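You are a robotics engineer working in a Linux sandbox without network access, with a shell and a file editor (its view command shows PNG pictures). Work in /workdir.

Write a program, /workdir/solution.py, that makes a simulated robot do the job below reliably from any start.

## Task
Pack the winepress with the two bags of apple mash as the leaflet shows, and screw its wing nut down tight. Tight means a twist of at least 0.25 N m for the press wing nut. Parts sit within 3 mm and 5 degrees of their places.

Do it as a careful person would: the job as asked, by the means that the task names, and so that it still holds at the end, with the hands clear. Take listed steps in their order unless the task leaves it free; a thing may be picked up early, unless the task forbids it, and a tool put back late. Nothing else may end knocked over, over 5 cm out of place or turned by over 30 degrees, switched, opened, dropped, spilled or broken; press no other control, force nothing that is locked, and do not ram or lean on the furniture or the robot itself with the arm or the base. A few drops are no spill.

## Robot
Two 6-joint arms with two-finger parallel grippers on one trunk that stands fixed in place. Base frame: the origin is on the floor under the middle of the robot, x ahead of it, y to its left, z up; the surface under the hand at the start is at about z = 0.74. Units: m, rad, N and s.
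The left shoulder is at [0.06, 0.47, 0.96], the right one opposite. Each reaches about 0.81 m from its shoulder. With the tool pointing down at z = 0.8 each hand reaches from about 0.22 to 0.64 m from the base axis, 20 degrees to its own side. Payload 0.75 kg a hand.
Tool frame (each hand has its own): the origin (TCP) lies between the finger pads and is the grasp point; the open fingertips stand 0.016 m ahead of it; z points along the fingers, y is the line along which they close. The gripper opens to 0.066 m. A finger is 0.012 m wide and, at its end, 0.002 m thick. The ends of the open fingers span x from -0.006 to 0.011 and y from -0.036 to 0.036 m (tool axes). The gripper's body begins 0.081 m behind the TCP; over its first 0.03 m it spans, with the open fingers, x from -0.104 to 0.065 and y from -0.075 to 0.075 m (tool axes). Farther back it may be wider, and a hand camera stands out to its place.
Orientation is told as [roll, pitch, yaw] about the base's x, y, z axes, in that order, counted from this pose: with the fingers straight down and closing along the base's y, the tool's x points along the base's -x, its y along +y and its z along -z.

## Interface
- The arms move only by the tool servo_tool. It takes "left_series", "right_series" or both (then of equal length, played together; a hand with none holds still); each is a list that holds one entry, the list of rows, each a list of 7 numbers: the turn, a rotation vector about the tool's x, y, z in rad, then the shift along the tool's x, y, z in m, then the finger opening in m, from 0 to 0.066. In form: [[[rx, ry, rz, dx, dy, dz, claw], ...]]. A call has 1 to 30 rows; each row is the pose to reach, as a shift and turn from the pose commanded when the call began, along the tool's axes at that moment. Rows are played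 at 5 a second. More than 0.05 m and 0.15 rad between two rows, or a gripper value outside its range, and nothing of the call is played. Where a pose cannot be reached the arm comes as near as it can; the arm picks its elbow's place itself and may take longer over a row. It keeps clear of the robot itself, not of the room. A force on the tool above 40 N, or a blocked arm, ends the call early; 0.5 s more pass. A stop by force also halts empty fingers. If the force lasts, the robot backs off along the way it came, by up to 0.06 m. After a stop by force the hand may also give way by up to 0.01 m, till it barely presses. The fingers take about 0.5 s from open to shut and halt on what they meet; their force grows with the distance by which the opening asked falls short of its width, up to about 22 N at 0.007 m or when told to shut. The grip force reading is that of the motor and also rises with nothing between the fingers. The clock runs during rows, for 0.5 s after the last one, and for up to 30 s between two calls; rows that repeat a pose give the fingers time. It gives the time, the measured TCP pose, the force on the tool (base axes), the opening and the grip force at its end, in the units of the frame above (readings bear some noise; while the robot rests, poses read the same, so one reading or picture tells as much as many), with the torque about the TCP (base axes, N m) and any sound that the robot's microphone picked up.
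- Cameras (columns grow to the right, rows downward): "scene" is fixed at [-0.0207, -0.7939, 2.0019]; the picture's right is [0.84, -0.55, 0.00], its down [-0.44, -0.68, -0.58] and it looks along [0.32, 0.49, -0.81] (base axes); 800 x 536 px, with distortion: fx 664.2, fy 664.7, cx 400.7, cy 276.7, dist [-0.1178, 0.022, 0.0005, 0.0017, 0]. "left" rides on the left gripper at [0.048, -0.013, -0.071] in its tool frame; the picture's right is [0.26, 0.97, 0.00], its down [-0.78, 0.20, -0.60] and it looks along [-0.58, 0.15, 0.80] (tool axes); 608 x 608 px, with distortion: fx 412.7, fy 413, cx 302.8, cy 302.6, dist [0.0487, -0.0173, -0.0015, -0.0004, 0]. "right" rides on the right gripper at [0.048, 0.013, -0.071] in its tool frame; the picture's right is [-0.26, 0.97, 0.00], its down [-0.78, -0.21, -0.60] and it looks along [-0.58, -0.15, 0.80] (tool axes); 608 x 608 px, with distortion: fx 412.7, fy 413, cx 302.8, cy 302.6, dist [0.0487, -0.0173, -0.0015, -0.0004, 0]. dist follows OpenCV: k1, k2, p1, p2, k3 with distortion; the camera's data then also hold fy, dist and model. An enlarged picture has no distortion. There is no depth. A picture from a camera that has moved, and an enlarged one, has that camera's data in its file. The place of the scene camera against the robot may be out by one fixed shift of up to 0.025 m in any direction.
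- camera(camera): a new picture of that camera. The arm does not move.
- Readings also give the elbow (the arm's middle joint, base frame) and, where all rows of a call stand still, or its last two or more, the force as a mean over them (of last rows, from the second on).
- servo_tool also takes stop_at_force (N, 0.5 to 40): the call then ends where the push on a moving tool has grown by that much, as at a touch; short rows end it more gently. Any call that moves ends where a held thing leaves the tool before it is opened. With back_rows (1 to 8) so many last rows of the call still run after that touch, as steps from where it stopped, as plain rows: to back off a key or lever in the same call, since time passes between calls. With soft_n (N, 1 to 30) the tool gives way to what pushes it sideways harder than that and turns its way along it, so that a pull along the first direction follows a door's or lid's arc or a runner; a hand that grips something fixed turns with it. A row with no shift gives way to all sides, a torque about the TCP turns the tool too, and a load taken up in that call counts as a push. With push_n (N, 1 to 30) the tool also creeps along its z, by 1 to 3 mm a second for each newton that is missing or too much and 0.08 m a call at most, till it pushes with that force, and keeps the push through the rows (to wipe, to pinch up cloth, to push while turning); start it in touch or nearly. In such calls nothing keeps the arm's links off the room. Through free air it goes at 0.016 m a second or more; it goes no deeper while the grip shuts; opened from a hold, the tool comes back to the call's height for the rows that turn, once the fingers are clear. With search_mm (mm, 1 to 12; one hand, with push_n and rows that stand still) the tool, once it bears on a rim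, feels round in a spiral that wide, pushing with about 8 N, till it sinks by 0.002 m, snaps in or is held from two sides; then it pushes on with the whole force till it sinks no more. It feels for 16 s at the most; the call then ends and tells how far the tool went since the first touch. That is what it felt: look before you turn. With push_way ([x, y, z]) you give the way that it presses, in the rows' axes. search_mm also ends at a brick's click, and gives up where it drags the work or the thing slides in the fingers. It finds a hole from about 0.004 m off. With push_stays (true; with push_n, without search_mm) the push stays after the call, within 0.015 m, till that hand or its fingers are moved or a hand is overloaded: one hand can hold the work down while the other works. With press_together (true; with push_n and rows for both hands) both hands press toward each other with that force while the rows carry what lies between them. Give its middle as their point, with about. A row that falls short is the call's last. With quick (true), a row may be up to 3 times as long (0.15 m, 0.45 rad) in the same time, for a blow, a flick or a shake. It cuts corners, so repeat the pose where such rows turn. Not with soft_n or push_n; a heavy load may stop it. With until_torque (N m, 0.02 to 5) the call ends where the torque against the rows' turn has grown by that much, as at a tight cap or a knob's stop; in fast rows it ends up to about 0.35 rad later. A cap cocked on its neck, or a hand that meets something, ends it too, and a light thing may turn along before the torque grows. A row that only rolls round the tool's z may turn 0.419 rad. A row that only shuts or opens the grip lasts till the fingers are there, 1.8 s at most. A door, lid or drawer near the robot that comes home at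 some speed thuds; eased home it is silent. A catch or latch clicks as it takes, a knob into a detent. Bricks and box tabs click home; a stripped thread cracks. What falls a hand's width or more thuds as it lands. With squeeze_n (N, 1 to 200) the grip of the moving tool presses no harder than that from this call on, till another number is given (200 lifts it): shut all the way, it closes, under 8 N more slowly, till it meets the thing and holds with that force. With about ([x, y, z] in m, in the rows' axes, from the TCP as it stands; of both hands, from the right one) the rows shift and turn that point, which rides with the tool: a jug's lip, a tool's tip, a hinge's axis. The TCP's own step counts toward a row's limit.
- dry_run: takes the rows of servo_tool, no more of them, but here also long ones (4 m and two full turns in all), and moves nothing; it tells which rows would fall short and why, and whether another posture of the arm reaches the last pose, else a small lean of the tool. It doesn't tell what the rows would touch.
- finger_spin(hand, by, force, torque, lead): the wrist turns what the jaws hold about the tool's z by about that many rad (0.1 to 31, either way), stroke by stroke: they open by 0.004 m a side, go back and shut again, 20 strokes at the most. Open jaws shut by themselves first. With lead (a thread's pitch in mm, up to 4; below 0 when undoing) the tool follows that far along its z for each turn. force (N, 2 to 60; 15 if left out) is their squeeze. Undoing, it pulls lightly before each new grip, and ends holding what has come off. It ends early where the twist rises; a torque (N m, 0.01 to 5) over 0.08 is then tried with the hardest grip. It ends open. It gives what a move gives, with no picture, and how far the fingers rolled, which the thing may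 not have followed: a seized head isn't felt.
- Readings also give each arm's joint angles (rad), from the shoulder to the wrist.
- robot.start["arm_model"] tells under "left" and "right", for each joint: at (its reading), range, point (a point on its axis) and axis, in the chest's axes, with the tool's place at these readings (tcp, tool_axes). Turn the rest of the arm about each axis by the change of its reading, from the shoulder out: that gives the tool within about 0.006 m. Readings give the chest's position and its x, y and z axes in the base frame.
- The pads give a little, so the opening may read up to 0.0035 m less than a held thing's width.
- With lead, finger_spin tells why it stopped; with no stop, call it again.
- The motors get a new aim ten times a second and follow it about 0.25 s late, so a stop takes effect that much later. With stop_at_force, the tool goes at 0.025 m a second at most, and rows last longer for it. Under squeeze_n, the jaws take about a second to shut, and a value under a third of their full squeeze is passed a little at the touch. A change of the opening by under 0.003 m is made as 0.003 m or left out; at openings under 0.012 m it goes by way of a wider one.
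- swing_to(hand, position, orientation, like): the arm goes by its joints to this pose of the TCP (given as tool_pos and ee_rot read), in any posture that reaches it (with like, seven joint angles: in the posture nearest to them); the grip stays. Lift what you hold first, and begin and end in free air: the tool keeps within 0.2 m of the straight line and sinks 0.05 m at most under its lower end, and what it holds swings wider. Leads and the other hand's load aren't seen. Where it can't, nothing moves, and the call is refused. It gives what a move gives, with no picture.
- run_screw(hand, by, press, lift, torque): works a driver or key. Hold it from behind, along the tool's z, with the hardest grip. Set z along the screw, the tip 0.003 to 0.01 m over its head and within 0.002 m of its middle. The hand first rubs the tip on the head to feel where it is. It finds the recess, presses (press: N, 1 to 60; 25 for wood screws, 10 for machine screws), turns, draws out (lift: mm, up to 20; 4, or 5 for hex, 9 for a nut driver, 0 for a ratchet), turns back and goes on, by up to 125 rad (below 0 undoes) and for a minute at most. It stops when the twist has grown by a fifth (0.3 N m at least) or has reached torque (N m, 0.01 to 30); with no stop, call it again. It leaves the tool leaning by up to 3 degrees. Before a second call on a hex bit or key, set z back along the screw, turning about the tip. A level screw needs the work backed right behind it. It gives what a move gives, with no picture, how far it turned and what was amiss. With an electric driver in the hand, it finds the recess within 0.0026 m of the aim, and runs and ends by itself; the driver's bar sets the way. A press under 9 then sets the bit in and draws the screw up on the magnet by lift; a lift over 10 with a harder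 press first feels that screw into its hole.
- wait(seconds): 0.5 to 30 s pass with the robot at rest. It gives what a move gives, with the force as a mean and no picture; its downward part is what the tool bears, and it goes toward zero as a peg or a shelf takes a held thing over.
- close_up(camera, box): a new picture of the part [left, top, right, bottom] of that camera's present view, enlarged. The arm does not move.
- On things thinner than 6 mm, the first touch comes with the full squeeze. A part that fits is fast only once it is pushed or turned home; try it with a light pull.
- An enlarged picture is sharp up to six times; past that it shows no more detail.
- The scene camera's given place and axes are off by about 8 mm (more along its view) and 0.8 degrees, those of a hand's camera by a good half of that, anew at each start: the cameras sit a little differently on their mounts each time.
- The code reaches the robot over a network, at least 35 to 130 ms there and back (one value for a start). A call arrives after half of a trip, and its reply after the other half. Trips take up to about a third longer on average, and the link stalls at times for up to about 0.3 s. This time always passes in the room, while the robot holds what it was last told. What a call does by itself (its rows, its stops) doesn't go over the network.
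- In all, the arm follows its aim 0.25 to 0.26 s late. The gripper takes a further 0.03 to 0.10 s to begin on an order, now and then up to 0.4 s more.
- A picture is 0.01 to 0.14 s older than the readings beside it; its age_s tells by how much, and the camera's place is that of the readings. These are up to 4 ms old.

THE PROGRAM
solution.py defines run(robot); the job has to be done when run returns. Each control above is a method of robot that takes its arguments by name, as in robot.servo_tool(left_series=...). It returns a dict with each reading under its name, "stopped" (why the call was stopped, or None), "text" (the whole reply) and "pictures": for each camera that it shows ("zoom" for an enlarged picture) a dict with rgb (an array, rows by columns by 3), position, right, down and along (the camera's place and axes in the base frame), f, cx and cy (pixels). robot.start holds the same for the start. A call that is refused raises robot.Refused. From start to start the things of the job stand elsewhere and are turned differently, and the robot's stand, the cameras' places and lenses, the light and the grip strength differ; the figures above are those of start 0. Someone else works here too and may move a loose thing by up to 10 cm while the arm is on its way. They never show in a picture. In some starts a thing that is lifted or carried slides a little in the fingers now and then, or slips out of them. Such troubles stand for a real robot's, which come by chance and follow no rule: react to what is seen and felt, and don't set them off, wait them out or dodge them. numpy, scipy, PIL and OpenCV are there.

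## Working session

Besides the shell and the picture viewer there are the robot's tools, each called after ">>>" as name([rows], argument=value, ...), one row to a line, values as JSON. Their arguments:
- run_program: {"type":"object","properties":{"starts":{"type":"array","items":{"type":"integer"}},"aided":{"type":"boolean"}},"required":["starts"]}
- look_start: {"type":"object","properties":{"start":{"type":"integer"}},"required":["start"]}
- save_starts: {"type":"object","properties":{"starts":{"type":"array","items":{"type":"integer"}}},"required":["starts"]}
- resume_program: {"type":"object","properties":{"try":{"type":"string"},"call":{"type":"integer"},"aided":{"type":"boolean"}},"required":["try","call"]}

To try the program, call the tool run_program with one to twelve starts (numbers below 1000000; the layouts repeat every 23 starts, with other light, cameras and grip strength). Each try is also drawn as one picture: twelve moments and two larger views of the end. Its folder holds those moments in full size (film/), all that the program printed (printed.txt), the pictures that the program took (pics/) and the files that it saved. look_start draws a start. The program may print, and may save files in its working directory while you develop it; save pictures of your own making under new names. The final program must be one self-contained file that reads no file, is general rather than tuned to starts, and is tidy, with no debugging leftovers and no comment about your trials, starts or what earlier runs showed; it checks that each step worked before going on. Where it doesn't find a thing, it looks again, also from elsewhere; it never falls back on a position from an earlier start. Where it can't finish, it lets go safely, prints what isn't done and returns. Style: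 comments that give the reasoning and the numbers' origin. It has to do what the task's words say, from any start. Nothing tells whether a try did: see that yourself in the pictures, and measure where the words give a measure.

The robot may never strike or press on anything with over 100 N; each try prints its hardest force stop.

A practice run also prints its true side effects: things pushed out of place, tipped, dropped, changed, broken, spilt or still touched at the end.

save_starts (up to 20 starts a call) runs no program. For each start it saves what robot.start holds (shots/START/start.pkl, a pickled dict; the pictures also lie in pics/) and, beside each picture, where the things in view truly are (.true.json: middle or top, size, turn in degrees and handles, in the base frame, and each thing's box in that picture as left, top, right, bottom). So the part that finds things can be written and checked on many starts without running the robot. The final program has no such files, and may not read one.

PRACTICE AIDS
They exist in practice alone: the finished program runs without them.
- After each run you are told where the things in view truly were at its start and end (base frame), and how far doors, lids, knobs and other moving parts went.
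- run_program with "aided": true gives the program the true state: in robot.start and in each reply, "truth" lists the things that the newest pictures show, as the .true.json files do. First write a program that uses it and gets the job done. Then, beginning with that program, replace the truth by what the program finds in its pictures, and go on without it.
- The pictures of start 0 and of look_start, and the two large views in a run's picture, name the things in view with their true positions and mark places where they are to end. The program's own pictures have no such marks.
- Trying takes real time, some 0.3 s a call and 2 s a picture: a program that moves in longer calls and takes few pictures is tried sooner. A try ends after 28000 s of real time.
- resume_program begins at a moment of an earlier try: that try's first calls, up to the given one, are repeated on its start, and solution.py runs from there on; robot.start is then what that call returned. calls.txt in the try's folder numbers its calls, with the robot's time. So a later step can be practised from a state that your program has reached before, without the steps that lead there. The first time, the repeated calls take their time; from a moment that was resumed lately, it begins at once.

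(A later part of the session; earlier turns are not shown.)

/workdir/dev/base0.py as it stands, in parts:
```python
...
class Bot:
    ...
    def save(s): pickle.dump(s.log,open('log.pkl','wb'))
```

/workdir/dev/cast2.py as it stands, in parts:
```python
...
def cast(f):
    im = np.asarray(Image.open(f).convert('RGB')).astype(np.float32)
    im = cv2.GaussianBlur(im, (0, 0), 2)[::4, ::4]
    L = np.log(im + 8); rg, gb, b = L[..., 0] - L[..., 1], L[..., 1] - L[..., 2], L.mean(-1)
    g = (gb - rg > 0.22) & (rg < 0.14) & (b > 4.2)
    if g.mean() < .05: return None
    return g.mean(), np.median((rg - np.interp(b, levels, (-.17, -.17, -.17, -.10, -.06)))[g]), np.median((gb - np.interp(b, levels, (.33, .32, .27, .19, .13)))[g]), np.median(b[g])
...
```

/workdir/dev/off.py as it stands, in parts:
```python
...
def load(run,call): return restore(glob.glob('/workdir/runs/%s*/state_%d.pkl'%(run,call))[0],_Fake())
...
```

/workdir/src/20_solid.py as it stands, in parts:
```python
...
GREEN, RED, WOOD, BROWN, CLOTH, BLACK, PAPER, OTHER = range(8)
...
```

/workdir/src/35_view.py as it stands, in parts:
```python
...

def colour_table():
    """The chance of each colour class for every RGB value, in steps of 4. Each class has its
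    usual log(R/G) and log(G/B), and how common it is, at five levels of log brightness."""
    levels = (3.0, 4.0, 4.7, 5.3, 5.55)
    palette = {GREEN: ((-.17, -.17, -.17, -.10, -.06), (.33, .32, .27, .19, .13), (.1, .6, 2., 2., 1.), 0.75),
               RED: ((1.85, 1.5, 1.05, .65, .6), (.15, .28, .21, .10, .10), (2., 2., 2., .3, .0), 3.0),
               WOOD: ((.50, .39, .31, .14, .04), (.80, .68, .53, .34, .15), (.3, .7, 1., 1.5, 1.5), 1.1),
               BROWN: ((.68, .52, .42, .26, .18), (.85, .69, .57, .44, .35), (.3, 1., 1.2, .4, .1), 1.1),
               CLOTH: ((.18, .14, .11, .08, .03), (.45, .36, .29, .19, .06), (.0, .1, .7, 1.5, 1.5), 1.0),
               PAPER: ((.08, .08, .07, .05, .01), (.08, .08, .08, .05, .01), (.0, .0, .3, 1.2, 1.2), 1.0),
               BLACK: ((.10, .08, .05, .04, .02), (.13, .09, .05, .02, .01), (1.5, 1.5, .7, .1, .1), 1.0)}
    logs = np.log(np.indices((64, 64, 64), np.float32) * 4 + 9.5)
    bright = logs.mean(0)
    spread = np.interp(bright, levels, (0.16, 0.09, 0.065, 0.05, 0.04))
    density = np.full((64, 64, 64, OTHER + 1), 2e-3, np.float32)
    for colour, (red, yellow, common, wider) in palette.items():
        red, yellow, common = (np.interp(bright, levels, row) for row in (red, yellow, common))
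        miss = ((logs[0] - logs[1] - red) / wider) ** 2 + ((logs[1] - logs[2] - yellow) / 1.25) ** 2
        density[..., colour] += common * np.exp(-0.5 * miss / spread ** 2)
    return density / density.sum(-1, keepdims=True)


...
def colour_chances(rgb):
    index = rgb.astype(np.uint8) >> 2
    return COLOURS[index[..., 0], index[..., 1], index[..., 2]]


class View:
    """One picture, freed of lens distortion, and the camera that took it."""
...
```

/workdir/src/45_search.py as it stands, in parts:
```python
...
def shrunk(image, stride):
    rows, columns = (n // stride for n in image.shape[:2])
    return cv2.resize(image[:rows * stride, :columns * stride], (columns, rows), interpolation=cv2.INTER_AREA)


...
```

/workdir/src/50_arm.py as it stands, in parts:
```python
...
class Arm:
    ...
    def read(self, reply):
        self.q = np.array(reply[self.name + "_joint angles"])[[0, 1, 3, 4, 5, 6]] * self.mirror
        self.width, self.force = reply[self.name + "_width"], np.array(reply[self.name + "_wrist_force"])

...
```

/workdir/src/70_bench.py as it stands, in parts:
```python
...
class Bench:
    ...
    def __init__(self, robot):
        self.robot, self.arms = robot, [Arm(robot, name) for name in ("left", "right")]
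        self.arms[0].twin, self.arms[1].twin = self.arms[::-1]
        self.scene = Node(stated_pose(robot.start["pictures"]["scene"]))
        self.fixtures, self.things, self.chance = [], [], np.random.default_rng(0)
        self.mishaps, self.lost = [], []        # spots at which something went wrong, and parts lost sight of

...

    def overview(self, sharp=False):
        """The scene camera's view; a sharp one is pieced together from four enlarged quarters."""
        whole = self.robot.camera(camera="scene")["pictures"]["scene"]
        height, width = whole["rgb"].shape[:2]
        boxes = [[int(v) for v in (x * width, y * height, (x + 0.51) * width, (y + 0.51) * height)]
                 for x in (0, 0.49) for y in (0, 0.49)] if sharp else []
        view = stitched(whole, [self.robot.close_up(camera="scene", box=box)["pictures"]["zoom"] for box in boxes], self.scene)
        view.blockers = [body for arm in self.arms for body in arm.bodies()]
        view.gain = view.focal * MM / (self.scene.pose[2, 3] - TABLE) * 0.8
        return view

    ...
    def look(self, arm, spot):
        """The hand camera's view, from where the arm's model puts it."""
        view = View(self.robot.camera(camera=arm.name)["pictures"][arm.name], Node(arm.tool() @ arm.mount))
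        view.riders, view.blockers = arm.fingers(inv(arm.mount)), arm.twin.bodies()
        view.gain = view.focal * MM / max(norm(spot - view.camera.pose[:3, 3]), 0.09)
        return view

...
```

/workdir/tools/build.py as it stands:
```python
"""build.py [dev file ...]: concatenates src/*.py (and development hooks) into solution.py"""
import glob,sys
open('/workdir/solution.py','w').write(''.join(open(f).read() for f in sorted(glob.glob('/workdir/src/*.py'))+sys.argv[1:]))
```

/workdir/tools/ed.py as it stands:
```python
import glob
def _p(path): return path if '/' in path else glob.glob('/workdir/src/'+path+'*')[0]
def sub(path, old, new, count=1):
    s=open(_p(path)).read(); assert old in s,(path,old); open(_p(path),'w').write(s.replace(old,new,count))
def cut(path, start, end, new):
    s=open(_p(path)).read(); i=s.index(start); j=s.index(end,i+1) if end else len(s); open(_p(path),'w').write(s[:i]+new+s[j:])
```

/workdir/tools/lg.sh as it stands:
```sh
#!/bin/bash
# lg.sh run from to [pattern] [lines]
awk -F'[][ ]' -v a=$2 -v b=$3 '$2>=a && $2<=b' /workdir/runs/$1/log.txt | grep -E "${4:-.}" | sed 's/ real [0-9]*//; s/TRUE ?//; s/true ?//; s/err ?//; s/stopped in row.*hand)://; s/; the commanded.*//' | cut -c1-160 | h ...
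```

```bash
cd /workdir && mkdir -p bak/14 && cp src/*.py bak/14/ && python3 - <<'EOF'
import sys; sys.path.insert(0,'/workdir/tools')
from ed import *
sub('35', '''def colour_table():
    """The chance of each colour class for every RGB value, in steps of 4. Each class has its
    usual log(R/G) and log(G/B), and how common it is, at five levels of log brightness."""
    levels = (3.0, 4.0, 4.7, 5.3, 5.55)
    palette = {GREEN: ((-.17, -.17, -.17, -.10, -.06), (.33, .32, .27, .19, .13), (.1, .6, 2., 2., 1.), 0.75),
               RED: ((1.85, 1.5, 1.05, .65, .6), (.15, .28, .21, .10, .10), (2., 2., 2., .3, .0), 3.0),
               WOOD: ((.50, .39, .31, .14, .04), (.80, .68, .53, .34, .15), (.3, .7, 1., 1.5, 1.5), 1.1),
               BROWN: ((.68, .52, .42, .26, .18), (.85, .69, .57, .44, .35), (.3, 1., 1.2, .4, .1), 1.1),
               CLOTH: ((.18, .14, .11, .08, .03), (.45, .36, .29, .19, .06), (.0, .1, .7, 1.5, 1.5), 1.0),
               PAPER: ((.08, .08, .07, .05, .01), (.08, .08, .08, .05, .01), (.0, .0, .3, 1.2, 1.2), 1.0),
               BLACK: ((.10, .08, .05, .04, .02), (.13, .09, .05, .02, .01), (1.5, 1.5, .7, .1, .1), 1.0)}
    logs = np.log(np.indices((64, 64, 64), np.float32) * 4 + 9.5)
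    bright = logs.mean(0)
    spread = np.interp(bright, levels, (0.16, 0.09, 0.065, 0.05, 0.04))
    density = np.full((64, 64, 64, OTHER + 1), 2e-3, np.float32)
    for colour, (red, yellow, common, wider) in palette.items():
        red, yellow, common = (np.interp(bright, levels, row) for row in (red, yellow, common))
''', '''# Per colour class, at five levels of log brightness: its usual log(R/G) and log(G/B), and how common it is;
# then how widely its log(R/G) scatters. The logs are of the values plus 8, which tames the grain in the dark.
LEVELS = (3.0, 4.0, 4.7, 5.3, 5.55)
PALETTE = {GREEN: ((-.17, -.17, -.17, -.10, -.06), (.33, .32, .27, .19, .13), (.1, .6, 2., 2., 1.), 0.75),
           RED: ((1.85, 1.5, 1.05, .65, .6), (.15, .28, .21, .10, .10), (2., 2., 2., .3, .0), 3.0),
           WOOD: ((.50, .39, .31, .14, .04), (.80, .68, .53, .34, .15), (.3, .7, 1., 1.5, 1.5), 1.1),
           BROWN: ((.68, .52, .42, .26, .18), (.85, .69, .57, .44, .35), (.3, 1., 1.2, .4, .1), 1.1),
           CLOTH: ((.18, .14, .11, .08, .03), (.45, .36, .29, .19, .06), (.0, .1, .7, 1.5, 1.5), 1.0),
           PAPER: ((.08, .08, .07, .05, .01), (.08, .08, .08, .05, .01), (.0, .0, .3, 1.2, 1.2), 1.0),
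           BLACK: ((.10, .08, .05, .04, .02), (.13, .09, .05, .02, .01), (1.5, 1.5, .7, .1, .1), 1.0)}


def white_balance(rgb):
    """A look-up table that takes a camera's colour cast out of its pictures. The cast is told by the work top,
    the one large thing in this picture that is more green than purple and less red than the wooden walls.
    Black and white stay as they are, since a camera clips there whatever its cast."""
    logs = np.log(shrunk(np.asarray(rgb, np.float32), 4).reshape(-1, 3) + 8)
    red, yellow = -np.diff(logs).T
    top = (yellow - red > 0.22) & (red < 0.15) & (logs.mean(1) > LEVELS[1])
    seen = wanted = np.full(3, LEVELS[2])
    if top.mean() > 0.05:
        seen = np.median(logs[top], 0)
        red, yellow = (np.interp(seen.mean(), LEVELS, row) for row in PALETTE[GREEN][:2])
        wanted = seen[1] + np.array([red, 0, -yellow])
    tones = [np.interp(np.arange(256), (0, a, 255), (0, b, 255)) for a, b in np.exp([seen, wanted]).T - 8]
    return np.dstack(tones).round().astype(np.uint8)


def colour_table():
    """The chance of each colour class for every RGB value, in steps of 4."""
    logs = np.log(np.indices((64, 64, 64), np.float32) * 4 + 9.5)
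    bright = logs.mean(0)
    spread = np.interp(bright, LEVELS, (0.16, 0.09, 0.065, 0.05, 0.04))
    density = np.full((64, 64, 64, OTHER + 1), 2e-3, np.float32)
    for colour, (red, yellow, common, wider) in PALETTE.items():
        red, yellow, common = (np.interp(bright, LEVELS, row) for row in (red, yellow, common))
''')
sub('70', '''        self.fixtures, self.things, self.chance = [], [], np.random.default_rng(0)
''', '''        self.tones = {camera: white_balance(picture["rgb"]) for camera, picture in robot.start["pictures"].items()}
        self.fixtures, self.things, self.chance = [], [], np.random.default_rng(0)
''')
sub('70', '''    def overview(self, sharp=False):
        """The scene camera's view; a sharp one is pieced together from four enlarged quarters."""
        whole = self.robot.camera(camera="scene")["pictures"]["scene"]
''', '''    def picture(self, camera, box=None):
        """A new one, or an enlarged part of one, freed of the camera's colour cast."""
        reply = self.robot.close_up(camera=camera, box=box) if box else self.robot.camera(camera=camera)
        picture = reply["pictures"]["zoom" if box else camera]
        return {**picture, "rgb": cv2.LUT(np.ascontiguousarray(picture["rgb"], np.uint8), self.tones[camera])}

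    def overview(self, sharp=False):
        """The scene camera's view; a sharp one is pieced together from four enlarged quarters."""
        whole = self.picture("scene")
''')
sub('70', '''[self.robot.close_up(camera="scene", box=box)["pictures"]["zoom"] for box in boxes]''', '''[self.picture("scene", box) for box in boxes]''')
sub('70', '''View(self.robot.camera(camera=arm.name)["pictures"][arm.name], ''', '''View(self.picture(arm.name), ''')
EOF
python3 tools/build.py dev/hook.py; cat dev/off.py | head -40; sed -n 1,60p dev/hook.py | cut -c1-200
```

```text
# offline: load src + hook, restore a checkpoint
import os,sys,glob,time
os.environ['OPENBLAS_NUM_THREADS']='1'
os.makedirs('/tmp/off_start0',exist_ok=True); os.chdir('/tmp/off_start0')
for f in sorted(glob.glob('/workdir/src/*.py'))+['/workdir/dev/hook.py']: exec(compile(open(f).read(),f,'exec'))
class _Fake:
    start={}; Refused=Exception
def load(run,call): return restore(glob.glob('/workdir/runs/%s*/state_%d.pkl'%(run,call))[0],_Fake())
def desc(kind,k):
    g=kind.grasps[k]; return 'site%s z%s x%s'%((apply(g,PAD)/MM).round(),g[:3,2].round(2),g[:3,0].round(1))


# ==== development hooks ====
import pickle, time, json, os, traceback
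np.set_printoptions(precision=2, suppress=True, linewidth=200)
exec(open('/workdir/dev/util.py').read())
_PP = pickle.load(open('/workdir/dev/presses.pkl', 'rb'))
_START = int(os.getcwd().split('start')[-1].split('_')[0]) if 'start' in os.getcwd() else -1
_RAW = _START
if os.path.exists('/workdir/dev/normal.txt'): _START %= 2300
import re
class _D: texts = {}; n = 0; truth = []; bench = None; t = 0; calls = 0; t0 = time.time()
_log = open('log.txt', 'w')
def note(*a): print('[%d %.0f]' % (_D.calls, _D.t), *a, file=_log, flush=True)
class _Robot:
    def __init__(s, r): s.r = r; s.start = r.start; s.Refused = r.Refused
    def __getattr__(s, name):
        def call(**k):
            _D.calls += 1
            if time.time() - _D.t0 > 3000 and not getattr(_D, 'cut', 0): _D.cut = 1; raise RuntimeError('dev time limit')
            try: rep = getattr(s.r, name)(**k)
            except s.Refused as e: note('REFUSED', name, str(e)[:300]); raise
            if 'truth' in rep and name in ('camera', 'close_up'): _D.truth = rep['truth']
            _D.t = rep.get('t', _D.t); _D.last = rep
            for line in rep.get('text', '').split('\n'):
                if any(w in line.lower() for w in ('sound', 'heard', 'thud', 'crack', 'click')): note('SOUND', line[:200])
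            for key in rep:
                if 'reach' in key: note('SHORT', key, rep[key], [a.q for a in _D.bench.arms if a.name in key])
            if rep.get('stopped'): note('STOPPED', name, rep['stopped'])
            return rep
        return call
def _to_world():
    p = _D.bench.press.pose
    return p @ inv(flat(*(_PP[_START % 23] if _START % 23 in _PP else np.round(p[:2, 3] / .05) * .05), TABLE))
def _err(thing, at=None):
    at = thing.pose if at is None else at
    c = [_to_world() @ true_pose(t)[1] for t in _D.truth if t['name'] in KIND and KIND[t['name']] is thing.shape]
    if not c: return '?'
    T = min(c, key=lambda T: norm(apply(T, thing.shape.middle) - apply(at, thing.shape.middle)))
    d = (apply(at, thing.shape.middle) - apply(T, thing.shape.middle)) @ T[:3, :3] / MM
    return '(%.1f %.1f %.1f | %.1f t%.1f)' % (*d, wrap(yaw_of(inv(T) @ at), thing.kind.period) / DEG, np.arccos(min(at[2, 2], 1)) / DEG)
_fit = fit
def fit(views, bodies, reaches=(12, 5)):
    every = _fit(views, bodies, reaches); _D.n += 1
    cv2.imwrite('f%04d.jpg' % _D.n, draw(every[-1]) if len(every) != 2 else tile([draw(l) for l in every], 2), [cv2.IMWRITE_JPEG_QUALITY, 85]); _D.every = every
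    return every
def after(cls, name):
    def deco(f):
        orig = getattr(cls, name)
        def wrapped(*a, **k):
            r = orig(*a, **k); f(r, *a, **k); return r
        setattr(cls, name, wrapped)
    return deco
Bench.other = lambda b, arm: b.arms[arm is b.arms[0]]
_binit = Bench.__init__
def _init(s, robot): _D.bench = s; _binit(s, robot if isinstance(robot, _Robot) else _Robot(robot))
Bench.__init__ = _init
@after(Bench, 'find_parts')
def _(r, b, *a, **k):
    note('survey f%d press' % _D.n, b.press.pose[:2, 3], '%.1f' % (yaw_of(b.press.pose) / DEG), 'area', b.area, 'cpu %.0f' % time.process_time(), 'missing', [k.name for k in KINDS if b.missing(k)])
```

```bash
cd /workdir && cat > dev/cast3.py <<'EOF'
exec(open('/workdir/dev/off.py').read())
from PIL import Image
out = pickle.load(open('/workdir/dev/cast.pkl', 'rb'))
rows = []
for s, (d, _) in out.items():
    for cam in ('scene', 'left', 'right'):
        im = np.asarray(Image.open(d + '/pics/000_%s.png' % cam).convert('RGB'))
        b = cv2.LUT(im, white_balance(im))
        cs = [colour_chances(cv2.GaussianBlur(x.astype(np.float32), (0, 0), .7)[::3, ::3]) for x in (im, b)]
        top = ndimage.binary_erosion(ndimage.binary_closing(cs[1][..., GREEN] > .5, iterations=1), iterations=2)
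        rows.append((s, cam, top.mean(), *[c[..., GREEN][top].mean() for c in cs], *[(c.argmax(-1) == OTHER).mean() for c in cs]))
A = np.array([r[2:] for r in rows]); print('top share, green before/after, other before/after'); print(np.percentile(A, (0, 2, 10, 50, 90, 100), axis=0).round(3))
for r in sorted(rows, key=lambda r: r[3])[:5]: print(r[:2], np.round(r[2:], 2))
pal = np.array([(60, 160, 60), (220, 0, 0), (230, 190, 110), (140, 80, 20), (255, 240, 220), (200, 200, 255), (0, 0, 0), (255, 0, 255)], np.uint8)
print(GREEN, RED, WOOD, BROWN, CLOTH, PAPER, BLACK, OTHER)
tiles = []
for s, cam, n in (('16103', 'scene', 6), ('16101', 'right', 0)):
    im = np.asarray(Image.open(out[s][0] + '/pics/%03d_%s.png' % (n, cam)).convert('RGB')); b = cv2.LUT(im, white_balance(im))
    tiles.append(np.hstack([cv2.resize(x, (450, 330)) for x in (b, *[pal[colour_chances(cv2.GaussianBlur(x.astype(np.float32), (0, 0), .7)).argmax(-1)] for x in (im, b)])]))
Image.fromarray(np.vstack(tiles)).save('/tmp/bal.png')
EOF
python3 dev/cast3.py
```

```text
top share, green before/after, other before/after
[[0.18 0.02 0.95 0.   0.  ]
 [0.18 0.8  0.97 0.   0.  ]
 [0.2  0.94 0.98 0.   0.  ]
 [0.3  0.98 0.99 0.   0.  ]
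 [0.44 0.99 0.99 0.   0.  ]
 [0.52 0.99 0.99 0.   0.  ]]
('16101', 'right') [0.3  0.02 0.98 0.   0.  ]
('16103', 'scene') [0.23 0.12 0.96 0.   0.  ]
('249', 'scene') [0.31 0.75 0.98 0.   0.  ]
('278', 'scene') [0.22 0.79 0.98 0.   0.  ]
('280', 'scene') [0.21 0.79 0.99 0.   0.  ]
0 1 2 3 4 6 5 7
```

View /tmp/bal.png

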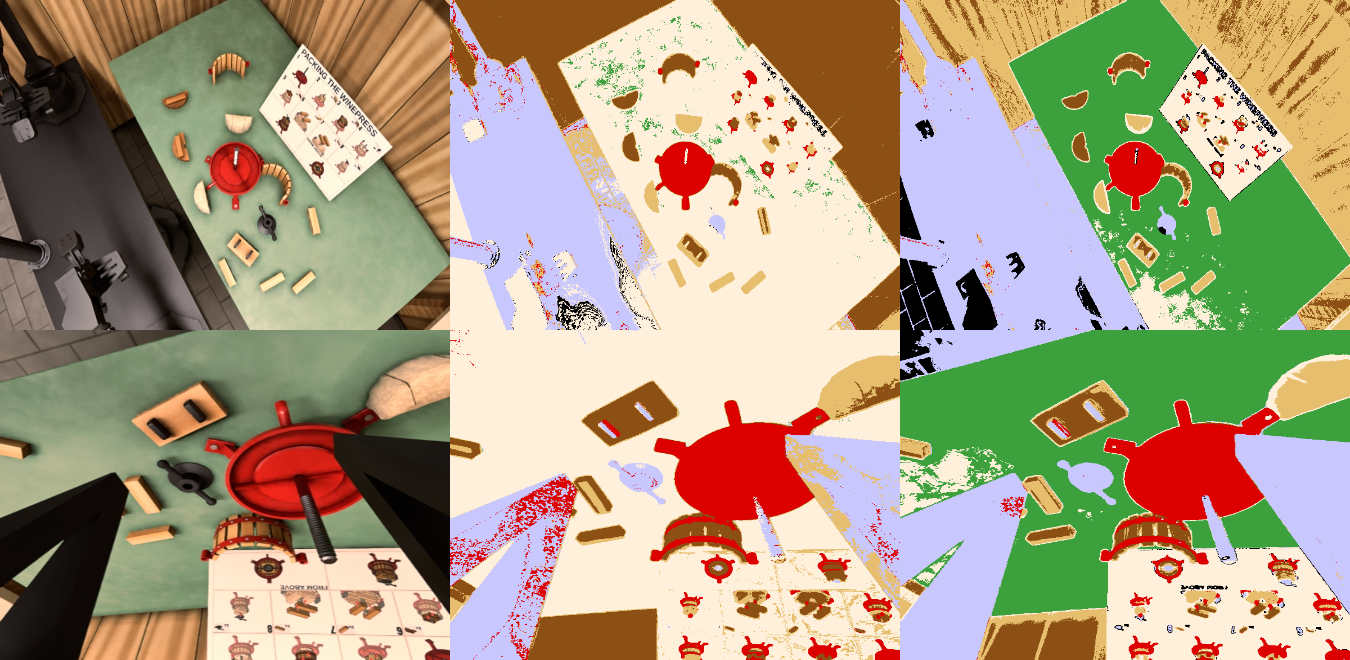

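```bash
cd /workdir && cat > dev/cast4.py <<'EOF'
exec(open('/workdir/dev/off.py').read())
from PIL import Image
out = pickle.load(open('/workdir/dev/cast.pkl', 'rb'))
for s, cam in (('16103', 'scene'), ('16101', 'right'), ('249', 'scene'), ('286', 'left'), ('284', 'right'), ('3', 'scene'), ('281', 'scene')):
    im = np.asarray(Image.open(out[s][0] + '/pics/000_%s.png' % cam).convert('RGB'))
    x = shrunk(im.astype(np.float32), 4).reshape(-1, 3); L = np.log(x + 8); red, yel = -np.diff(L).T; b = L.mean(1)
    top = (yel - red > .15) & (red < .13)
    row = []
    for lo, hi in ((4, 4.6), (4.6, 4.9), (4.9, 5.1), (5.1, 5.25), (5.25, 5.4)):
        m = top & (b > lo) & (b < hi)
        row.append('%5.2f %5.2f' % (np.median(red[m] - np.interp(b[m], LEVELS, PALETTE[GREEN][0])), np.median(yel[m] - np.interp(b[m], LEVELS, PALETTE[GREEN][1]))) if m.sum() > 30 else '     -     ')
    w = x[b > np.percentile(b, 96)]
    print(s, cam, '|'.join(row), 'paper', np.median(w, 0).round(), 'max', im.reshape(-1, 3).max(0), np.percentile(x, 99.9, axis=0).round())
EOF
python3 dev/cast4.py
```

```text
16103 scene  0.17  0.16| 0.15  0.15| 0.12  0.14| 0.13  0.11| 0.13  0.08 paper [255. 244. 215.] max [255 253 235] [255. 249. 221.]
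16101 right  0.21  0.11| 0.18  0.11| 0.17  0.11| 0.17  0.08|     -      paper [255. 239. 207.] max [255 252 219] [255. 245. 214.]
249 scene  0.09  0.18| 0.07  0.16| 0.07  0.12| 0.08  0.07| 0.09  0.03 paper [246. 226. 201.] max [255 244 231] [250. 235. 212.]
286 left -0.08 -0.02|-0.10 -0.01|-0.10 -0.03| 0.15  0.01| 0.14  0.00 paper [225. 229. 223.] max [242 242 237] [228. 232. 227.]
284 right -0.05 -0.07|-0.08 -0.05|-0.08 -0.06|-0.07 -0.06| 0.21  0.09 paper [236. 237. 237.] max [255 250 250] [243. 244. 245.]
3 scene -0.04 -0.02|-0.07 -0.02|-0.08 -0.04|-0.08 -0.05|-0.07 -0.07 paper [253. 254. 254.] max [255 255 255] [255. 255. 255.]
281 scene  0.10  0.02|-0.02  0.04|-0.03  0.03|-0.02  0.01|-0.02 -0.03 paper [245. 251. 247.] max [255 255 255] [248. 255. 255.]
```

```bash
cd /workdir && python3 - <<'EOF'
import sys; sys.path.insert(0,'/workdir/tools')
from ed import *
cut('35', 'def white_balance(rgb):', 'def colour_table():', '''def colour_cast(rgb):
    """The factor by which a camera shows each channel too strongly. It is told by the work top, the one
    large thing in this picture that is more green than purple and less red than the wooden walls."""
    cells = shrunk(np.asarray(rgb, np.float32), 4).reshape(-1, 3)
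    logs = np.log(cells + 8)
    red, yellow = -np.diff(logs).T
    top = (yellow - red > 0.22) & (red < 0.15) & (logs.mean(1) > LEVELS[1])
    if top.mean() < 0.05:
        return np.ones(3)
    seen = np.median(cells[top], 0)
    red, yellow = (np.interp(np.log(seen + 8).mean(), LEVELS, row) for row in PALETTE[GREEN][:2])
    return seen / ((seen[1] + 8) * np.exp([red, 0, -yellow]) - 8)


def without_cast(rgb, cast):
    """A channel that the camera has clipped was stronger than it reads, so it stays at least as strong as green."""
    plain = rgb / cast.astype(np.float32)
    return np.minimum(np.where(rgb > 250, np.maximum(plain, plain[..., 1:2]), plain), 255).round()


''')
sub('70', '''self.tones = {camera: white_balance(picture["rgb"])''', '''self.casts = {camera: colour_cast(picture["rgb"])''')
sub('70', '''cv2.LUT(np.ascontiguousarray(picture["rgb"], np.uint8), self.tones[camera])''', '''without_cast(np.asarray(picture["rgb"]), self.casts[camera])''')
EOF
sed -i 's/cv2.LUT(im, white_balance(im))/without_cast(im, colour_cast(im)).astype(np.uint8)/g' dev/cast3.py && python3 dev/cast3.py
```

```text
top share, green before/after, other before/after
[[0.18 0.02 0.92 0.   0.  ]
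 [0.18 0.8  0.97 0.   0.  ]
 [0.2  0.94 0.98 0.   0.  ]
 [0.3  0.98 0.99 0.   0.  ]
 [0.44 0.99 0.99 0.   0.  ]
 [0.52 0.99 0.99 0.   0.  ]]
('16101', 'right') [0.33 0.02 0.99 0.   0.  ]
('16103', 'scene') [0.25 0.11 0.99 0.   0.  ]
('249', 'scene') [0.31 0.75 0.98 0.   0.  ]
('278', 'scene') [0.22 0.78 0.99 0.   0.  ]
('280', 'scene') [0.21 0.79 0.99 0.   0.  ]
0 1 2 3 4 6 5 7
```

View /tmp/bal.png

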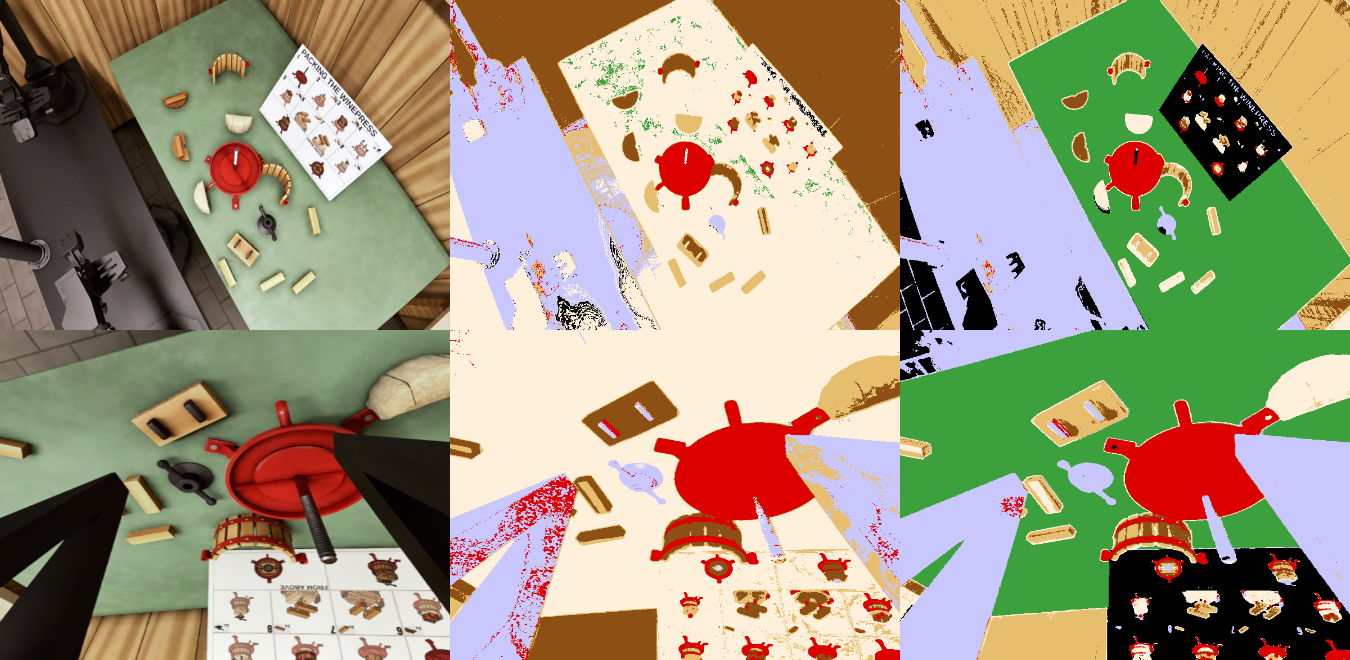

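```bash
cd /workdir && python3 - <<'EOF'
import sys; sys.path.insert(0,'/workdir/tools')
from ed import *
cut('35', 'def without_cast(rgb, cast):', 'def colour_table():', '''def without_cast(rgb, cast):
    """A channel that the camera has clipped was stronger than it reads. Only pale wood, cloth and paper
    are that bright, and in the palette their red exceeds green by about 0.4 of what green exceeds blue."""
    plain = rgb / cast.astype(np.float32)
    pale = plain[..., 1:2] + (plain[..., 1:2] - plain[..., 2:]) * np.float32((0.4, 0, 0))
    return np.minimum(np.where(rgb > 250, np.maximum(plain, pale), plain), 255).round()


''')
EOF
python3 dev/cast3.py | head -7; python3 -c "
from PIL import Image
im=Image.open('/tmp/bal.png'); a=im.crop((100,20,450,330)); b=im.crop((1000,20,1350,330)); o=Image.new('RGB',(700,310)); o.paste(a,(0,0)); o.paste(b,(350,0)); o.save('/tmp/bal2.png')"
```

```text
top share, green before/after, other before/after
[[0.18 0.02 0.92 0.   0.  ]
 [0.18 0.8  0.97 0.   0.  ]
 [0.2  0.94 0.98 0.   0.  ]
 [0.3  0.98 0.99 0.   0.  ]
 [0.44 0.99 0.99 0.   0.  ]
 [0.52 0.99 0.99 0.   0.  ]]
```

View /tmp/bal2.png

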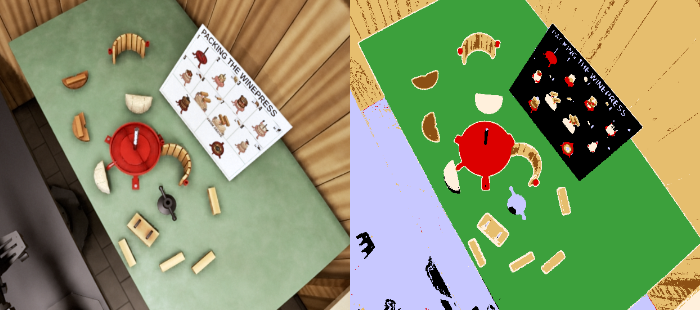

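```bash
cd /workdir && tools/lg.sh 046_start16107 380 520 "." 40 | cut -c1-200; echo; tools/lg.sh 046_start282 330 390 "." 14 | cut -c1-200
```

```text
[387 590] EXAMINE [ 0.47 -0.13  0.87] 3
[387 590] PUT f209 bag True 218 0.97 <0.2 -0.7 0.0 | -0.0 0.0 0.4> 
[387 590] PUT f211 bag True 205 0.94 <0.4 0.6 0.0 | 0.0 -0.0 -0.7> 
[387 590] CHECKED
[387 590] checkpoint 387
[388 590] PICK basket half right [ 0.6  -0.27  0.78] site [37. 50. 86.] lean 44 
[391 600]   locate f212 basket half 452 0.95 
[394 603]   locate f213 basket half 977 0.89 
[400 609]   locate f214 basket half 1597 0.89 
[405 614]   load f215 True 0.84 slid <-1.5 0.6 1.0 | -0.3 -0.3 -3.2>  f203 368 0.92 fix [-0.4  0.6 -0. ] 0.14 w 8.9 F [ 1.5  0.4 -2.7]
[410 637]   watch False [-469.  434.  288.]
[411 637]   load f217 True 0.88 slid <-1.5 0.6 1.2 | -0.4 -0.4 -3.2>  f216 687 0.89 fix [-0.1  0.2 -0.3] 0.15 w 8.9 F [ 2.6  1.3 -1.8]
[414 640]   load f219 True 0.87 slid <-1.5 0.6 1.2 | -0.4 -0.4 -3.2>  f218 685 0.89 fix [-0.2  0.1 -0.2] 0.09 w 8.9 F [1.  0.7 0.5]
[414 640]  guided <-0.4 0.7 0.8 | 0.2 -0.2 0.0> 
[420 646]   load f226 True 0.79 slid <-1.5 0.6 1.0 | -0.2 -0.4 -3.1>  f220 505 0.80 fix [-0.1 -0.2 -0.1] 0.04 w 8.9 F [ 2.3  5.9 -2.7]
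[425 651]   load f228 True 0.76 slid <-1.5 0.7 1.1 | -0.3 -0.4 -3.1>  f227 505 0.80 fix [-0.  -0.4 -0.3] 0.08 w 8.9 F [ 0.2  0.7 -3.2]
[425 651]  guided <-0.0 0.4 -0.2 | 0.2 0.1 -0.1> 
[431 656]   load f230 True 0.74 slid <0.5 1.2 0.3 | 0.3 -3.5 -3.3>  f229 393 0.83 fix [-0.2 -0.2 -0.5] 0.02 w 8.9 F [-0.1  0.1 -2.5]
[431 656]  CAUGHT <1.2 0.8 -1.0 | 0.7 -3.0 -0.2> 
[433 658]   load f232 True 0.69 slid <-0.8 0.8 1.0 | -0.2 -1.8 -3.4>  f231 519 0.73 fix [-0.1 -0.2 -0.4] 0.05 w 8.9 F [-2.3 -5.2 -0.9]
[439 663]   load f234 True 0.73 slid <-1.4 0.6 1.1 | -0.3 -0.4 -3.1>  f233 539 0.77 fix [-0.2 -0.4 -0.7] 0.06 w 8.9 F [-2.2 -3.8 -1.5]
[439 663]  CAUGHT <0.5 -1.0 0.9 | -0.2 1.4 0.6> 
[443 668]   load f236 True 0.88 slid <-1.4 0.6 1.2 | -0.4 -0.5 -3.1>  f235 683 0.88 fix [-0.2  0.1 -0.2] 0.11 w 8.9 F [ 2.9  5.2 -2.2]
[443 668]  guided <-0.3 -0.0 -0.2 | 0.2 -0.1 -0.3> 
[449 675]   load f243 True 0.77 slid <-1.4 0.6 1.1 | -0.3 -0.4 -3.0>  f237 499 0.80 fix [ 0.1 -0.2 -0.4] 0.10 w 8.9 F [ 0.2 -0.2  0.4]
[449 675]  guided <0.0 0.4 -1.9 | 0.1 0.0 0.4> 
[455 681]   load f245 True 0.78 slid <-1.2 1.0 0.8 | 0.2 -0.6 -2.9>  f244 402 0.83 fix [-0.1  0.1 -0.2] 0.05 w 8.9 F [ 2.2  2.7 -2.4]
[461 686]   load f247 True 0.78 slid <0.6 1.0 0.4 | 0.2 -3.5 -3.2>  f246 407 0.83 fix [-0.4 -0.2 -0.6] 0.06 w 8.9 F [-2.3 -3.4 -0.4]
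[461 686]  CAUGHT <2.2 0.8 -0.8 | 0.1 -3.1 -0.4> 
[463 688]   load f254 True 0.70 slid <-0.9 0.8 0.9 | -0.2 -1.3 -3.1>  f248 511 0.74 fix [ 0.  -0.1 -0.5] 0.11 w 8.9 F [-3.5 -4.5 -1.9]
[469 694]   load f256 True 0.75 slid <-1.1 0.6 0.9 | -0.2 -0.7 -2.9>  f255 520 0.79 fix [-0.4 -0.2 -0.5] 0.05 w 8.9 F [ 3.1  4.1 -2.4]
[469 694]  CAUGHT <-0.3 0.3 0.0 | -0.0 0.5 0.3> 
[471 697]   load f258 True 0.89 slid <-1.1 0.6 1.1 | -0.4 -0.9 -3.0>  f257 689 0.89 fix [ 0.1 -0.  -0.1] 0.10 w 8.9 F [-0.1  0.2 -2.9]
[471 697]  guided <0.4 0.2 -0.3 | -0.2 -0.1 -0.2> 
[471 697] TROUBLE f258 the basket half keeps catching on its way in
[474 700]   load f259 True 0.87 slid <-1.1 0.6 1.1 | -0.4 -0.9 -3.0>   w 8.9 F [-3.  -5.1 -2.1]
[482 730]   load f265 True 0.80 slid <-0.8 0.6 0.9 | -0.5 -0.8 -2.7>   w 8.9 F [ 2.4  2.7 -3.1]
[489 740]   locate f266 basket half 452 0.90 
[489 740] SET DOWN True
[497 750] survey done; missing [] cpu 85

[336 484] PUT f161 basket half True 1285 0.82 <-0.1 0.7 0.2 | -0.1 -0.1 -0.1> 
[336 484] checkpoint 336
[337 484] PICK basket half left [0.55 0.13 0.78] site [61. 12. 86.] lean 20 
[341 500]   locate f162 basket half 196 0.86 
[347 506]   locate f163 basket half 444 0.85 
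[353 512]   locate f164 basket half 778 0.87 
[356 515]   load f165 True 0.89 slid <0.4 0.1 0.8 | -0.3 0.8 0.1>  f159 293 0.89 fix [ 0.  -0.   0.1] 0.14 w 8.6 F [ 0.2 -0.2 -2.9]
[360 528]   load f166 True 0.84 slid <0.3 -0.0 1.1 | -0.2 0.8 0.3>   w 8.6 F [ 0.1 -0.2 -0.5]
[365 535]   locate f167 basket half 210 0.85 
[365 535] SET DOWN True
[365 535] checkpoint 365
[366 535] PICK basket half right [0.41 0.15 0.79] site [ 37. -50.  86.] lean 44 
[370 547]   locate f168 basket half 504 0.88 
[372 549] LOSE basket half [0.41 0.15 0.78]
```

```bash
cd /workdir && cat src/10_math.py | head -60; cat src/50_arm.py
```

```text
"""Packs the winepress as its leaflet shows and screws the wing nut down.

The order is: two bags, two basket halves, two pins, two half boards, two blocks across the boards'
cleats, two blocks across those, and the wing nut.

Every thing has a solid model whose edges are fitted to the pictures. The scene camera finds the
things roughly. The arms' readings are out by degrees, so each arm is first calibrated by looking at
the press. A part is then taken and led into its place under the hand's camera, while the other hand
watches from the side. It is measured once it is let go, and again when its step is finished. What
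slips, is moved or sits badly is looked for and put right before the work goes on.

Numbers are in m, rad and N unless they are scaled by MM or DEG. The sizes of the things and of the
fingers were measured in pictures; the hand's body and the limits of a move are the task sheet's.
"""
from functools import lru_cache

import cv2
import numpy as np
from scipy import ndimage
from scipy.optimize import least_squares
from scipy.sparse.csgraph import dijkstra
from scipy.spatial import ConvexHull
from scipy.spatial.transform import Rotation

MM = 1e-3
DEG = np.pi / 180
TABLE = 0.74                        # height of the work top, from the task sheet
UP = np.array([0.0, 0.0, 1.0])


# ---------------------------------------------------------------- poses (4 x 4 matrices)

def turn(vector):
    return cv2.Rodrigues(np.asarray(vector, float))[0]


def turn_of(rot):
    return Rotation.from_matrix(rot).as_rotvec()


def about(axis, angle):
    """Rotations about x, y or z (axis 0, 1, 2) for an array of angles."""
    out, i, j = np.zeros(np.shape(angle) + (3, 3)), (axis + 1) % 3, (axis + 2) % 3
    out[..., axis, axis] = 1
    out[..., i, i] = out[..., j, j] = np.cos(angle)
    out[..., j, i], out[..., i, j] = np.sin(angle), -np.sin(angle)
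    return out


def pose(at=(0, 0, 0), rot=np.eye(3)):
    out = np.zeros(np.shape(at)[:-1] + (4, 4))
    out[..., :3, :3], out[..., :3, 3], out[..., 3, 3] = rot, at, 1
    return out


def flat(x=0.0, y=0.0, z=0.0, yaw=0.0):
    return pose((x, y, z), about(2, yaw))


def inv(t):


# ---------------------------------------------------------------- the arms

# Link lengths, the upper arm's kink and the joints' ranges (less a margin), from robot.start["arm_model"].
# The wrist's pitch is kept from straight, where its two rolls could not be told apart.
UPPER, FORE, HAND, KINK = 0.30594, 0.3, 0.2, 0.1974
LOWEST = np.array([-2.9, -1.7, 0.62, -2.6, 0.22, -2.98])
HIGHEST = np.array([2.9, 1.17, 2.95, 2.6, 2.12, 2.98])
RESERVE = np.array([[0.15, 0.1, 0.2, 0.3, 0.15, 0.05], [0.15, 0.04, 0.04, 0.3, 0.04, 0.05]])
WIDE_OPEN = 0.066
EMPTY = 3 * MM                      # shut fingers that read less hold nothing
BEARING = 11                        # N: friction alone reads less
COUNT = 0.00153                     # one step of a joint's encoder, rad
STIFFNESS = np.array([100, 300, 220, 30, 60, 30])       # N m / rad, roughly, from leaning on a stop


class Trouble(Exception):
    """A step did not work out; the caller may try it again."""


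# A search or a fit that is left with nothing to work on ends in one of the others. That must not
# leave a part hanging in the hand, so it is dealt with like any step that did not work out.
SETBACKS = (Trouble, ValueError, IndexError, cv2.error)


def forward(q):
    """Elbow, wrist and tool pose, counted from the shoulder, for joint angles [..., 6]."""
    waist = about(2, q[..., 0])
    elbow = UPPER * (waist @ about(1, q[..., 1] + KINK))[..., 2]
    fore = waist @ about(1, q[..., 1] + q[..., 2])
    wrist = elbow + FORE * fore[..., 2]
    rot = fore @ about(2, q[..., 3]) @ about(1, q[..., 4]) @ about(2, q[..., 5])
    return elbow, wrist, pose(wrist + HAND * rot[..., 2], rot)


def inverse(tool):
    """The joint angles for tool poses; a pose out of reach gives a straight elbow."""
    x, y, z = np.moveaxis(tool[..., :3, 3] - HAND * tool[..., :3, 2], -1, 0)
    bend = np.arccos(np.clip((x * x + y * y + z * z - UPPER ** 2 - FORE ** 2) / (2 * UPPER * FORE), -1, 1))
    waist = np.arctan2(y, x)
    lean = np.arctan2(np.hypot(x, y), z) - np.arctan2(FORE * np.sin(bend), UPPER + FORE * np.cos(bend))
    m = about(1, -lean - bend) @ about(2, -waist) @ tool[..., :3, :3]
    return np.stack([waist, lean - KINK, bend + KINK, np.arctan2(m[..., 1, 2], m[..., 0, 2]),
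                     np.arccos(np.clip(m[..., 2, 2], -1, 1)), np.arctan2(m[..., 2, 1], -m[..., 2, 0])], -1)


def jacobian(q):
    """How the TCP shifts with each joint."""
    tools = forward(q + np.vstack([np.zeros(6), 1e-5 * np.eye(6)]))[2]
    return (tools[1:, :3, 3] - tools[0, :3, 3]).T / 1e-5


def reachable(q, reserve=0.0):
    """`reserve` is the share of RESERVE that may be drawn on."""
    return ((q > LOWEST - reserve * RESERVE[0]) & (q < HIGHEST + reserve * RESERVE[1])).all(-1)


def strides(q):
    """The steps between postures, each as a share of what one row may move."""
    tool = forward(q)[2]
    cosine = ((tool[1:, :3, :3] * tool[:-1, :3, :3]).sum((1, 2)) - 1) / 2
    return np.maximum(norm(np.diff(tool[:, :3, 3], axis=0)) / 0.05, np.arccos(np.clip(cosine, -1, 1)) / 0.15)


def between(path, spacing):
    """The path through joint space, filled in so that no joint steps farther than `spacing`."""
    legs = [np.linspace(a, b, int(abs(b - a).max() / spacing) + 2)[1:] for a, b in zip(path, path[1:])]
    return np.vstack([path[:1], *legs])


class Arm:
    """One arm: where its tool truly is for a reading, and how to get it to a pose despite friction.
    Joint angles are kept as read, mirrored for the left arm so that one model serves both."""

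    def __init__(self, robot, name):
        self.robot, self.name, self.side = robot, name, 1 if name == "left" else -1
        self.mirror = np.array([-self.side, 1, 1, -self.side, 1, -self.side])
        self.shoulder = pose((0.06, 0.47 * self.side, 0.96))
        # Parked, the hand is over the plinth. From there it can swing on, folded so as to pass the pole
        # at the plinth's back, and stretch out behind the robot.
        self.parked, *self.retreat = np.array([(-1.7 * self.side, -0.4, 1.97, 0, 1.57, 0), (-2.8 * self.side, -0.4, 1.97, 0, 1.57, 0),
                                               (-2.8 * self.side, 0.35, 1.5, 0, 1.1, 0)])
        self.read(robot.start)
        stated = Rotation.from_euler("xyz", robot.start[name + "_ee_rot"]).as_matrix() @ np.diag([-1, 1, -1])
        self.given_mount = inv(pose(robot.start[name + "_tool_pos"], stated)) @ stated_pose(robot.start["pictures"][name])
        # What the readings get wrong: six joint offsets, the pose of the base, that of the camera.
        self.errors, self.sightings = np.zeros(18), []
        self.fix = np.eye(4)                # what the latest picture adds to that, good only nearby
        self.opening, self.load, self.grip = WIDE_OPEN, None, np.eye(4)
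        self.goal, self.way, self.learnt = self.q.copy(), np.zeros(6), np.zeros((2, 6))
        self.palm, self.sent, self.twin = palm_shape(self.side), None, None
        self.anchored = self.watching = False

    def read(self, reply):
        self.q = np.array(reply[self.name + "_joint angles"])[[0, 1, 3, 4, 5, 6]] * self.mirror
        self.width, self.force = reply[self.name + "_width"], np.array(reply[self.name + "_wrist_force"])

    # -- the calibrated model

    @property
    def base(self):
        return self.fix @ self.shoulder @ step(self.errors[6:12])

    @property
    def mount(self):
        return self.given_mount @ step(self.errors[12:])

    def tool(self, q=None):
        return self.base @ forward((self.q if q is None else q) + self.errors[:6])[2]

    def joints(self, tool):
        return inverse(inv(self.base) @ tool) - self.errors[:6]

    def calibrate(self):
        """Fit the errors to the sightings: (reading, camera pose, information), where a sighting
        without a reading is that of the camera against its own fingers."""
        spread = np.r_[[0.05] * 6, 0.03, 0.03, 0.004, 0.006, 0.006, 0.03, [0.007] * 3, [0.012] * 3]
        floor = np.diag(np.r_[[0.5 * MM] * 3, [0.1 * DEG] * 3] ** 2)
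        roots = [np.linalg.inv(np.linalg.cholesky(np.linalg.inv(information + np.eye(6)) + floor))
                 for _, _, information in self.sightings]

        def misses(e):
            base, mount = self.shoulder @ step(e[6:12]), self.given_mount @ step(e[12:])
            rows = [root @ step_of(inv(seen) @ (mount if q is None else base @ forward(q + e[:6])[2] @ mount))
                    for (q, seen, _), root in zip(self.sightings, roots)]
            return np.concatenate(rows + [e / spread])

        self.errors = least_squares(misses, self.errors, x_scale=spread, loss="soft_l1", f_scale=2.0).x
        self.fix = np.eye(4)
        return norm(misses(self.errors)[:-18].reshape(-1, 6))

    def fingers(self, frame, shapes=FAT_FINGERS, rough=None, width=None):
        return [Body(shapes[side], frame @ flat(y=side * (width or self.width) / 2), rough=rough) for side in (1, -1)]

    def bodies(self, q=None, width=None):
        """The arm as the other one has to reckon with it, and as it may stand in a camera's way."""
        q = self.q if q is None else q
        tool, (elbow, wrist, _) = self.tool(q), forward(q + self.errors[:6])
        chain = [*apply(self.base, [(0, 0, -0.2), (0, 0, 0), elbow, wrist]), apply(tool, (0, 0, -0.15))]
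        parts = self.fingers(tool, width=width) + [Body(self.palm, tool)]
        for a, b in zip(chain, chain[1:]):
            axis = unit(b - a)
            across = unit(np.cross(axis, (0.6, 0.8, 0.01)))
            parts.append(Body(limb_shape(round(norm(b - a), 2)), pose(a, np.c_[across, np.cross(axis, across), axis])))
        return parts

    # -- moving

    def lead(self, q, way):
        """How far the command has to run ahead of joints that move the given way (-1 or 1 each).
        Sag and friction were measured by stepping the joints to and fro; at the shoulder both
        grow with the weight's moment. What a move shows beyond that is kept in `learnt`."""
        elbow, wrist, _ = forward(q)
        moment = 6.7 * UPPER * np.sin(q[1] + KINK) + 10.9 * np.hypot(*wrist[:2])
        sag = np.array([0, 0.002 + 0.0032 * moment, 0.0055, 0, 0, 0])
        friction = np.array([0.003, 0.005 + 0.0011 * moment, 0.008, 0.003, 0.004, 0.003])
        return way * friction - sag + self.learnt[(way > 0).astype(int), np.arange(6)]

    def anchor(self):
        """Rows count from the commanded pose, which is not told at the start or after a stop.
        A swing to where the arm already is makes it known."""
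        self.goal, self.way = self.q.copy(), np.zeros(6)
        self.learnt[:] = 0
        aim = self.q + self.lead(self.q, self.way)
        self.sent = self.shoulder @ forward(aim)[2]
        angles = Rotation.from_matrix(self.sent[:3, :3] @ np.diag([-1, 1, -1])).as_euler("xyz")
        try:
            self.read(self.robot.swing_to(hand=self.name, position=self.sent[:3, 3].tolist(), orientation=angles.tolist(),
                                          like=np.insert(aim * self.mirror, 2, 0).tolist()))
            self.anchored = True
        except self.robot.Refused:
            self.anchored = False

    def play(self, tools, **options):
        """Send commanded poses as rows. Returns why the robot stopped, if it did."""
        for first in range(0, len(tools), 30):
            rows = [np.r_[np.roll(step_of(inv(self.sent) @ t), 3), self.opening].tolist() for t in tools[first:first + 30]]
            try:
                reply = self.robot.servo_tool(**{self.name + "_series": [rows]}, **options)
            except self.robot.Refused as refusal:
                return str(refusal)
            self.read(reply)
            self.twin.read(reply)           # an arm that holds still creeps by millimetres
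            self.sent = tools[first:first + 30][-1]
            if reply["stopped"] or "out of reach" in reply["text"]:
                self.goal, self.way, self.anchored = self.q.copy(), np.zeros(6), False
                self.sent = self.shoulder @ forward(self.q)[2]
                return reply["stopped"]
        return None

    def follow(self, path, pace=0.8, free=True, **options):
        """Run through joint waypoints, easing in and out. `pace` is a share of the top speed; a
        move that is not `free` may end in touch, so its end says nothing about friction."""
        fine = between(np.vstack([self.goal, path]), 0.02)
        run = np.r_[0, np.cumsum(strides(fine) + 1e-9)]
        count = int(run[-1] / pace + 2 * min(run[-1] / pace, 1)) + 1
        speeds = np.minimum(np.minimum(np.arange(count) + 1, count - np.arange(count)), 3)
        stations = np.stack([np.interp(np.cumsum(speeds) / speeds.sum() * run[-1], run, joint) for joint in fine.T], 1)
        aims, turned_at, before = [inverse(inv(self.shoulder) @ self.sent)], self.q.copy(), self.q
        self.learnt *= np.exp(-run[-1] / 20)
        for q in stations:
            going = abs(q - turned_at) > 0.6 * COUNT
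            self.way, turned_at = np.where(going, np.sign(q - turned_at), self.way), np.where(going, q, turned_at)
            aim = q + self.lead(q, self.way)
            aims += list(np.linspace(aims[-1], aim, int(strides(np.array([aims[-1], aim]))[0] / 0.96) + 2)[1:])
        stopped = self.play(self.shoulder @ forward(np.array(aims[1:] + aims[-1:]))[2], **options)
        if stopped:
            raise Trouble(f"the {self.name} arm was stopped: {stopped}")
        self.goal, short = stations[-1], stations[-1] - self.q
        if not self.anchored or free and abs(short).max() > 0.045:      # more than friction: the command was cut short
            self.anchor()
            if abs(short).max() > 0.08:
                raise Trouble(f"the {self.name} arm fell short of its goal")
        elif free:
            moved, row = abs(self.q - before) > 1.5 * COUNT, (self.way > 0).astype(int)
            self.learnt[row, np.arange(6)] += np.clip(short, -0.01, 0.01)
            self.learnt[1 - row, np.arange(6)] += 0.5 * moved * np.clip(short, -0.01, 0.01)
            self.learnt = np.clip(self.learnt, -0.025, 0.025)

    def line(self, end, start=None):
        """Joint waypoints for a straight move of the tool, or None if it can't be made."""
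        start = self.tool(self.goal) if start is None else start
        shift, swing = end[:3, 3] - start[:3, 3], turn_of(end[:3, :3] @ start[:3, :3].T)
        shares = np.linspace(0, 1, int(max(norm(shift) / 0.01, norm(swing) / 0.05)) + 2)[:, None]
        path = self.joints(pose(start[:3, 3] + shares * shift, Rotation.from_rotvec(shares * swing).as_matrix() @ start[:3, :3]))
        return path if reachable(path, 1).all() and abs(np.diff(path, axis=0)).max() < 0.5 else None

    def slide_to(self, end, pace=0.3, within=None, free=True, bearing=BEARING):
        """Move the tool straight to a pose and, if asked, creep on till it reads `within` of it
        or bears on something with that force."""
        path = self.line(end)
        if path is None:
            raise Trouble(f"the {self.name} arm can't reach there")
        self.follow(path[1:], pace, free)
        for _ in range(4 if within else 0):
            miss = step_of(inv(end) @ self.tool())
            if norm(miss[:3]) + 0.04 * norm(miss[3:]) < within or norm(self.force) > bearing:
                break
            self.follow(path[-1:], pace)

    def set_fingers(self, opening, **options):
        self.opening = float(np.clip(opening, 0, WIDE_OPEN))
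        self.play(np.array([self.sent] * 3), **options)
```

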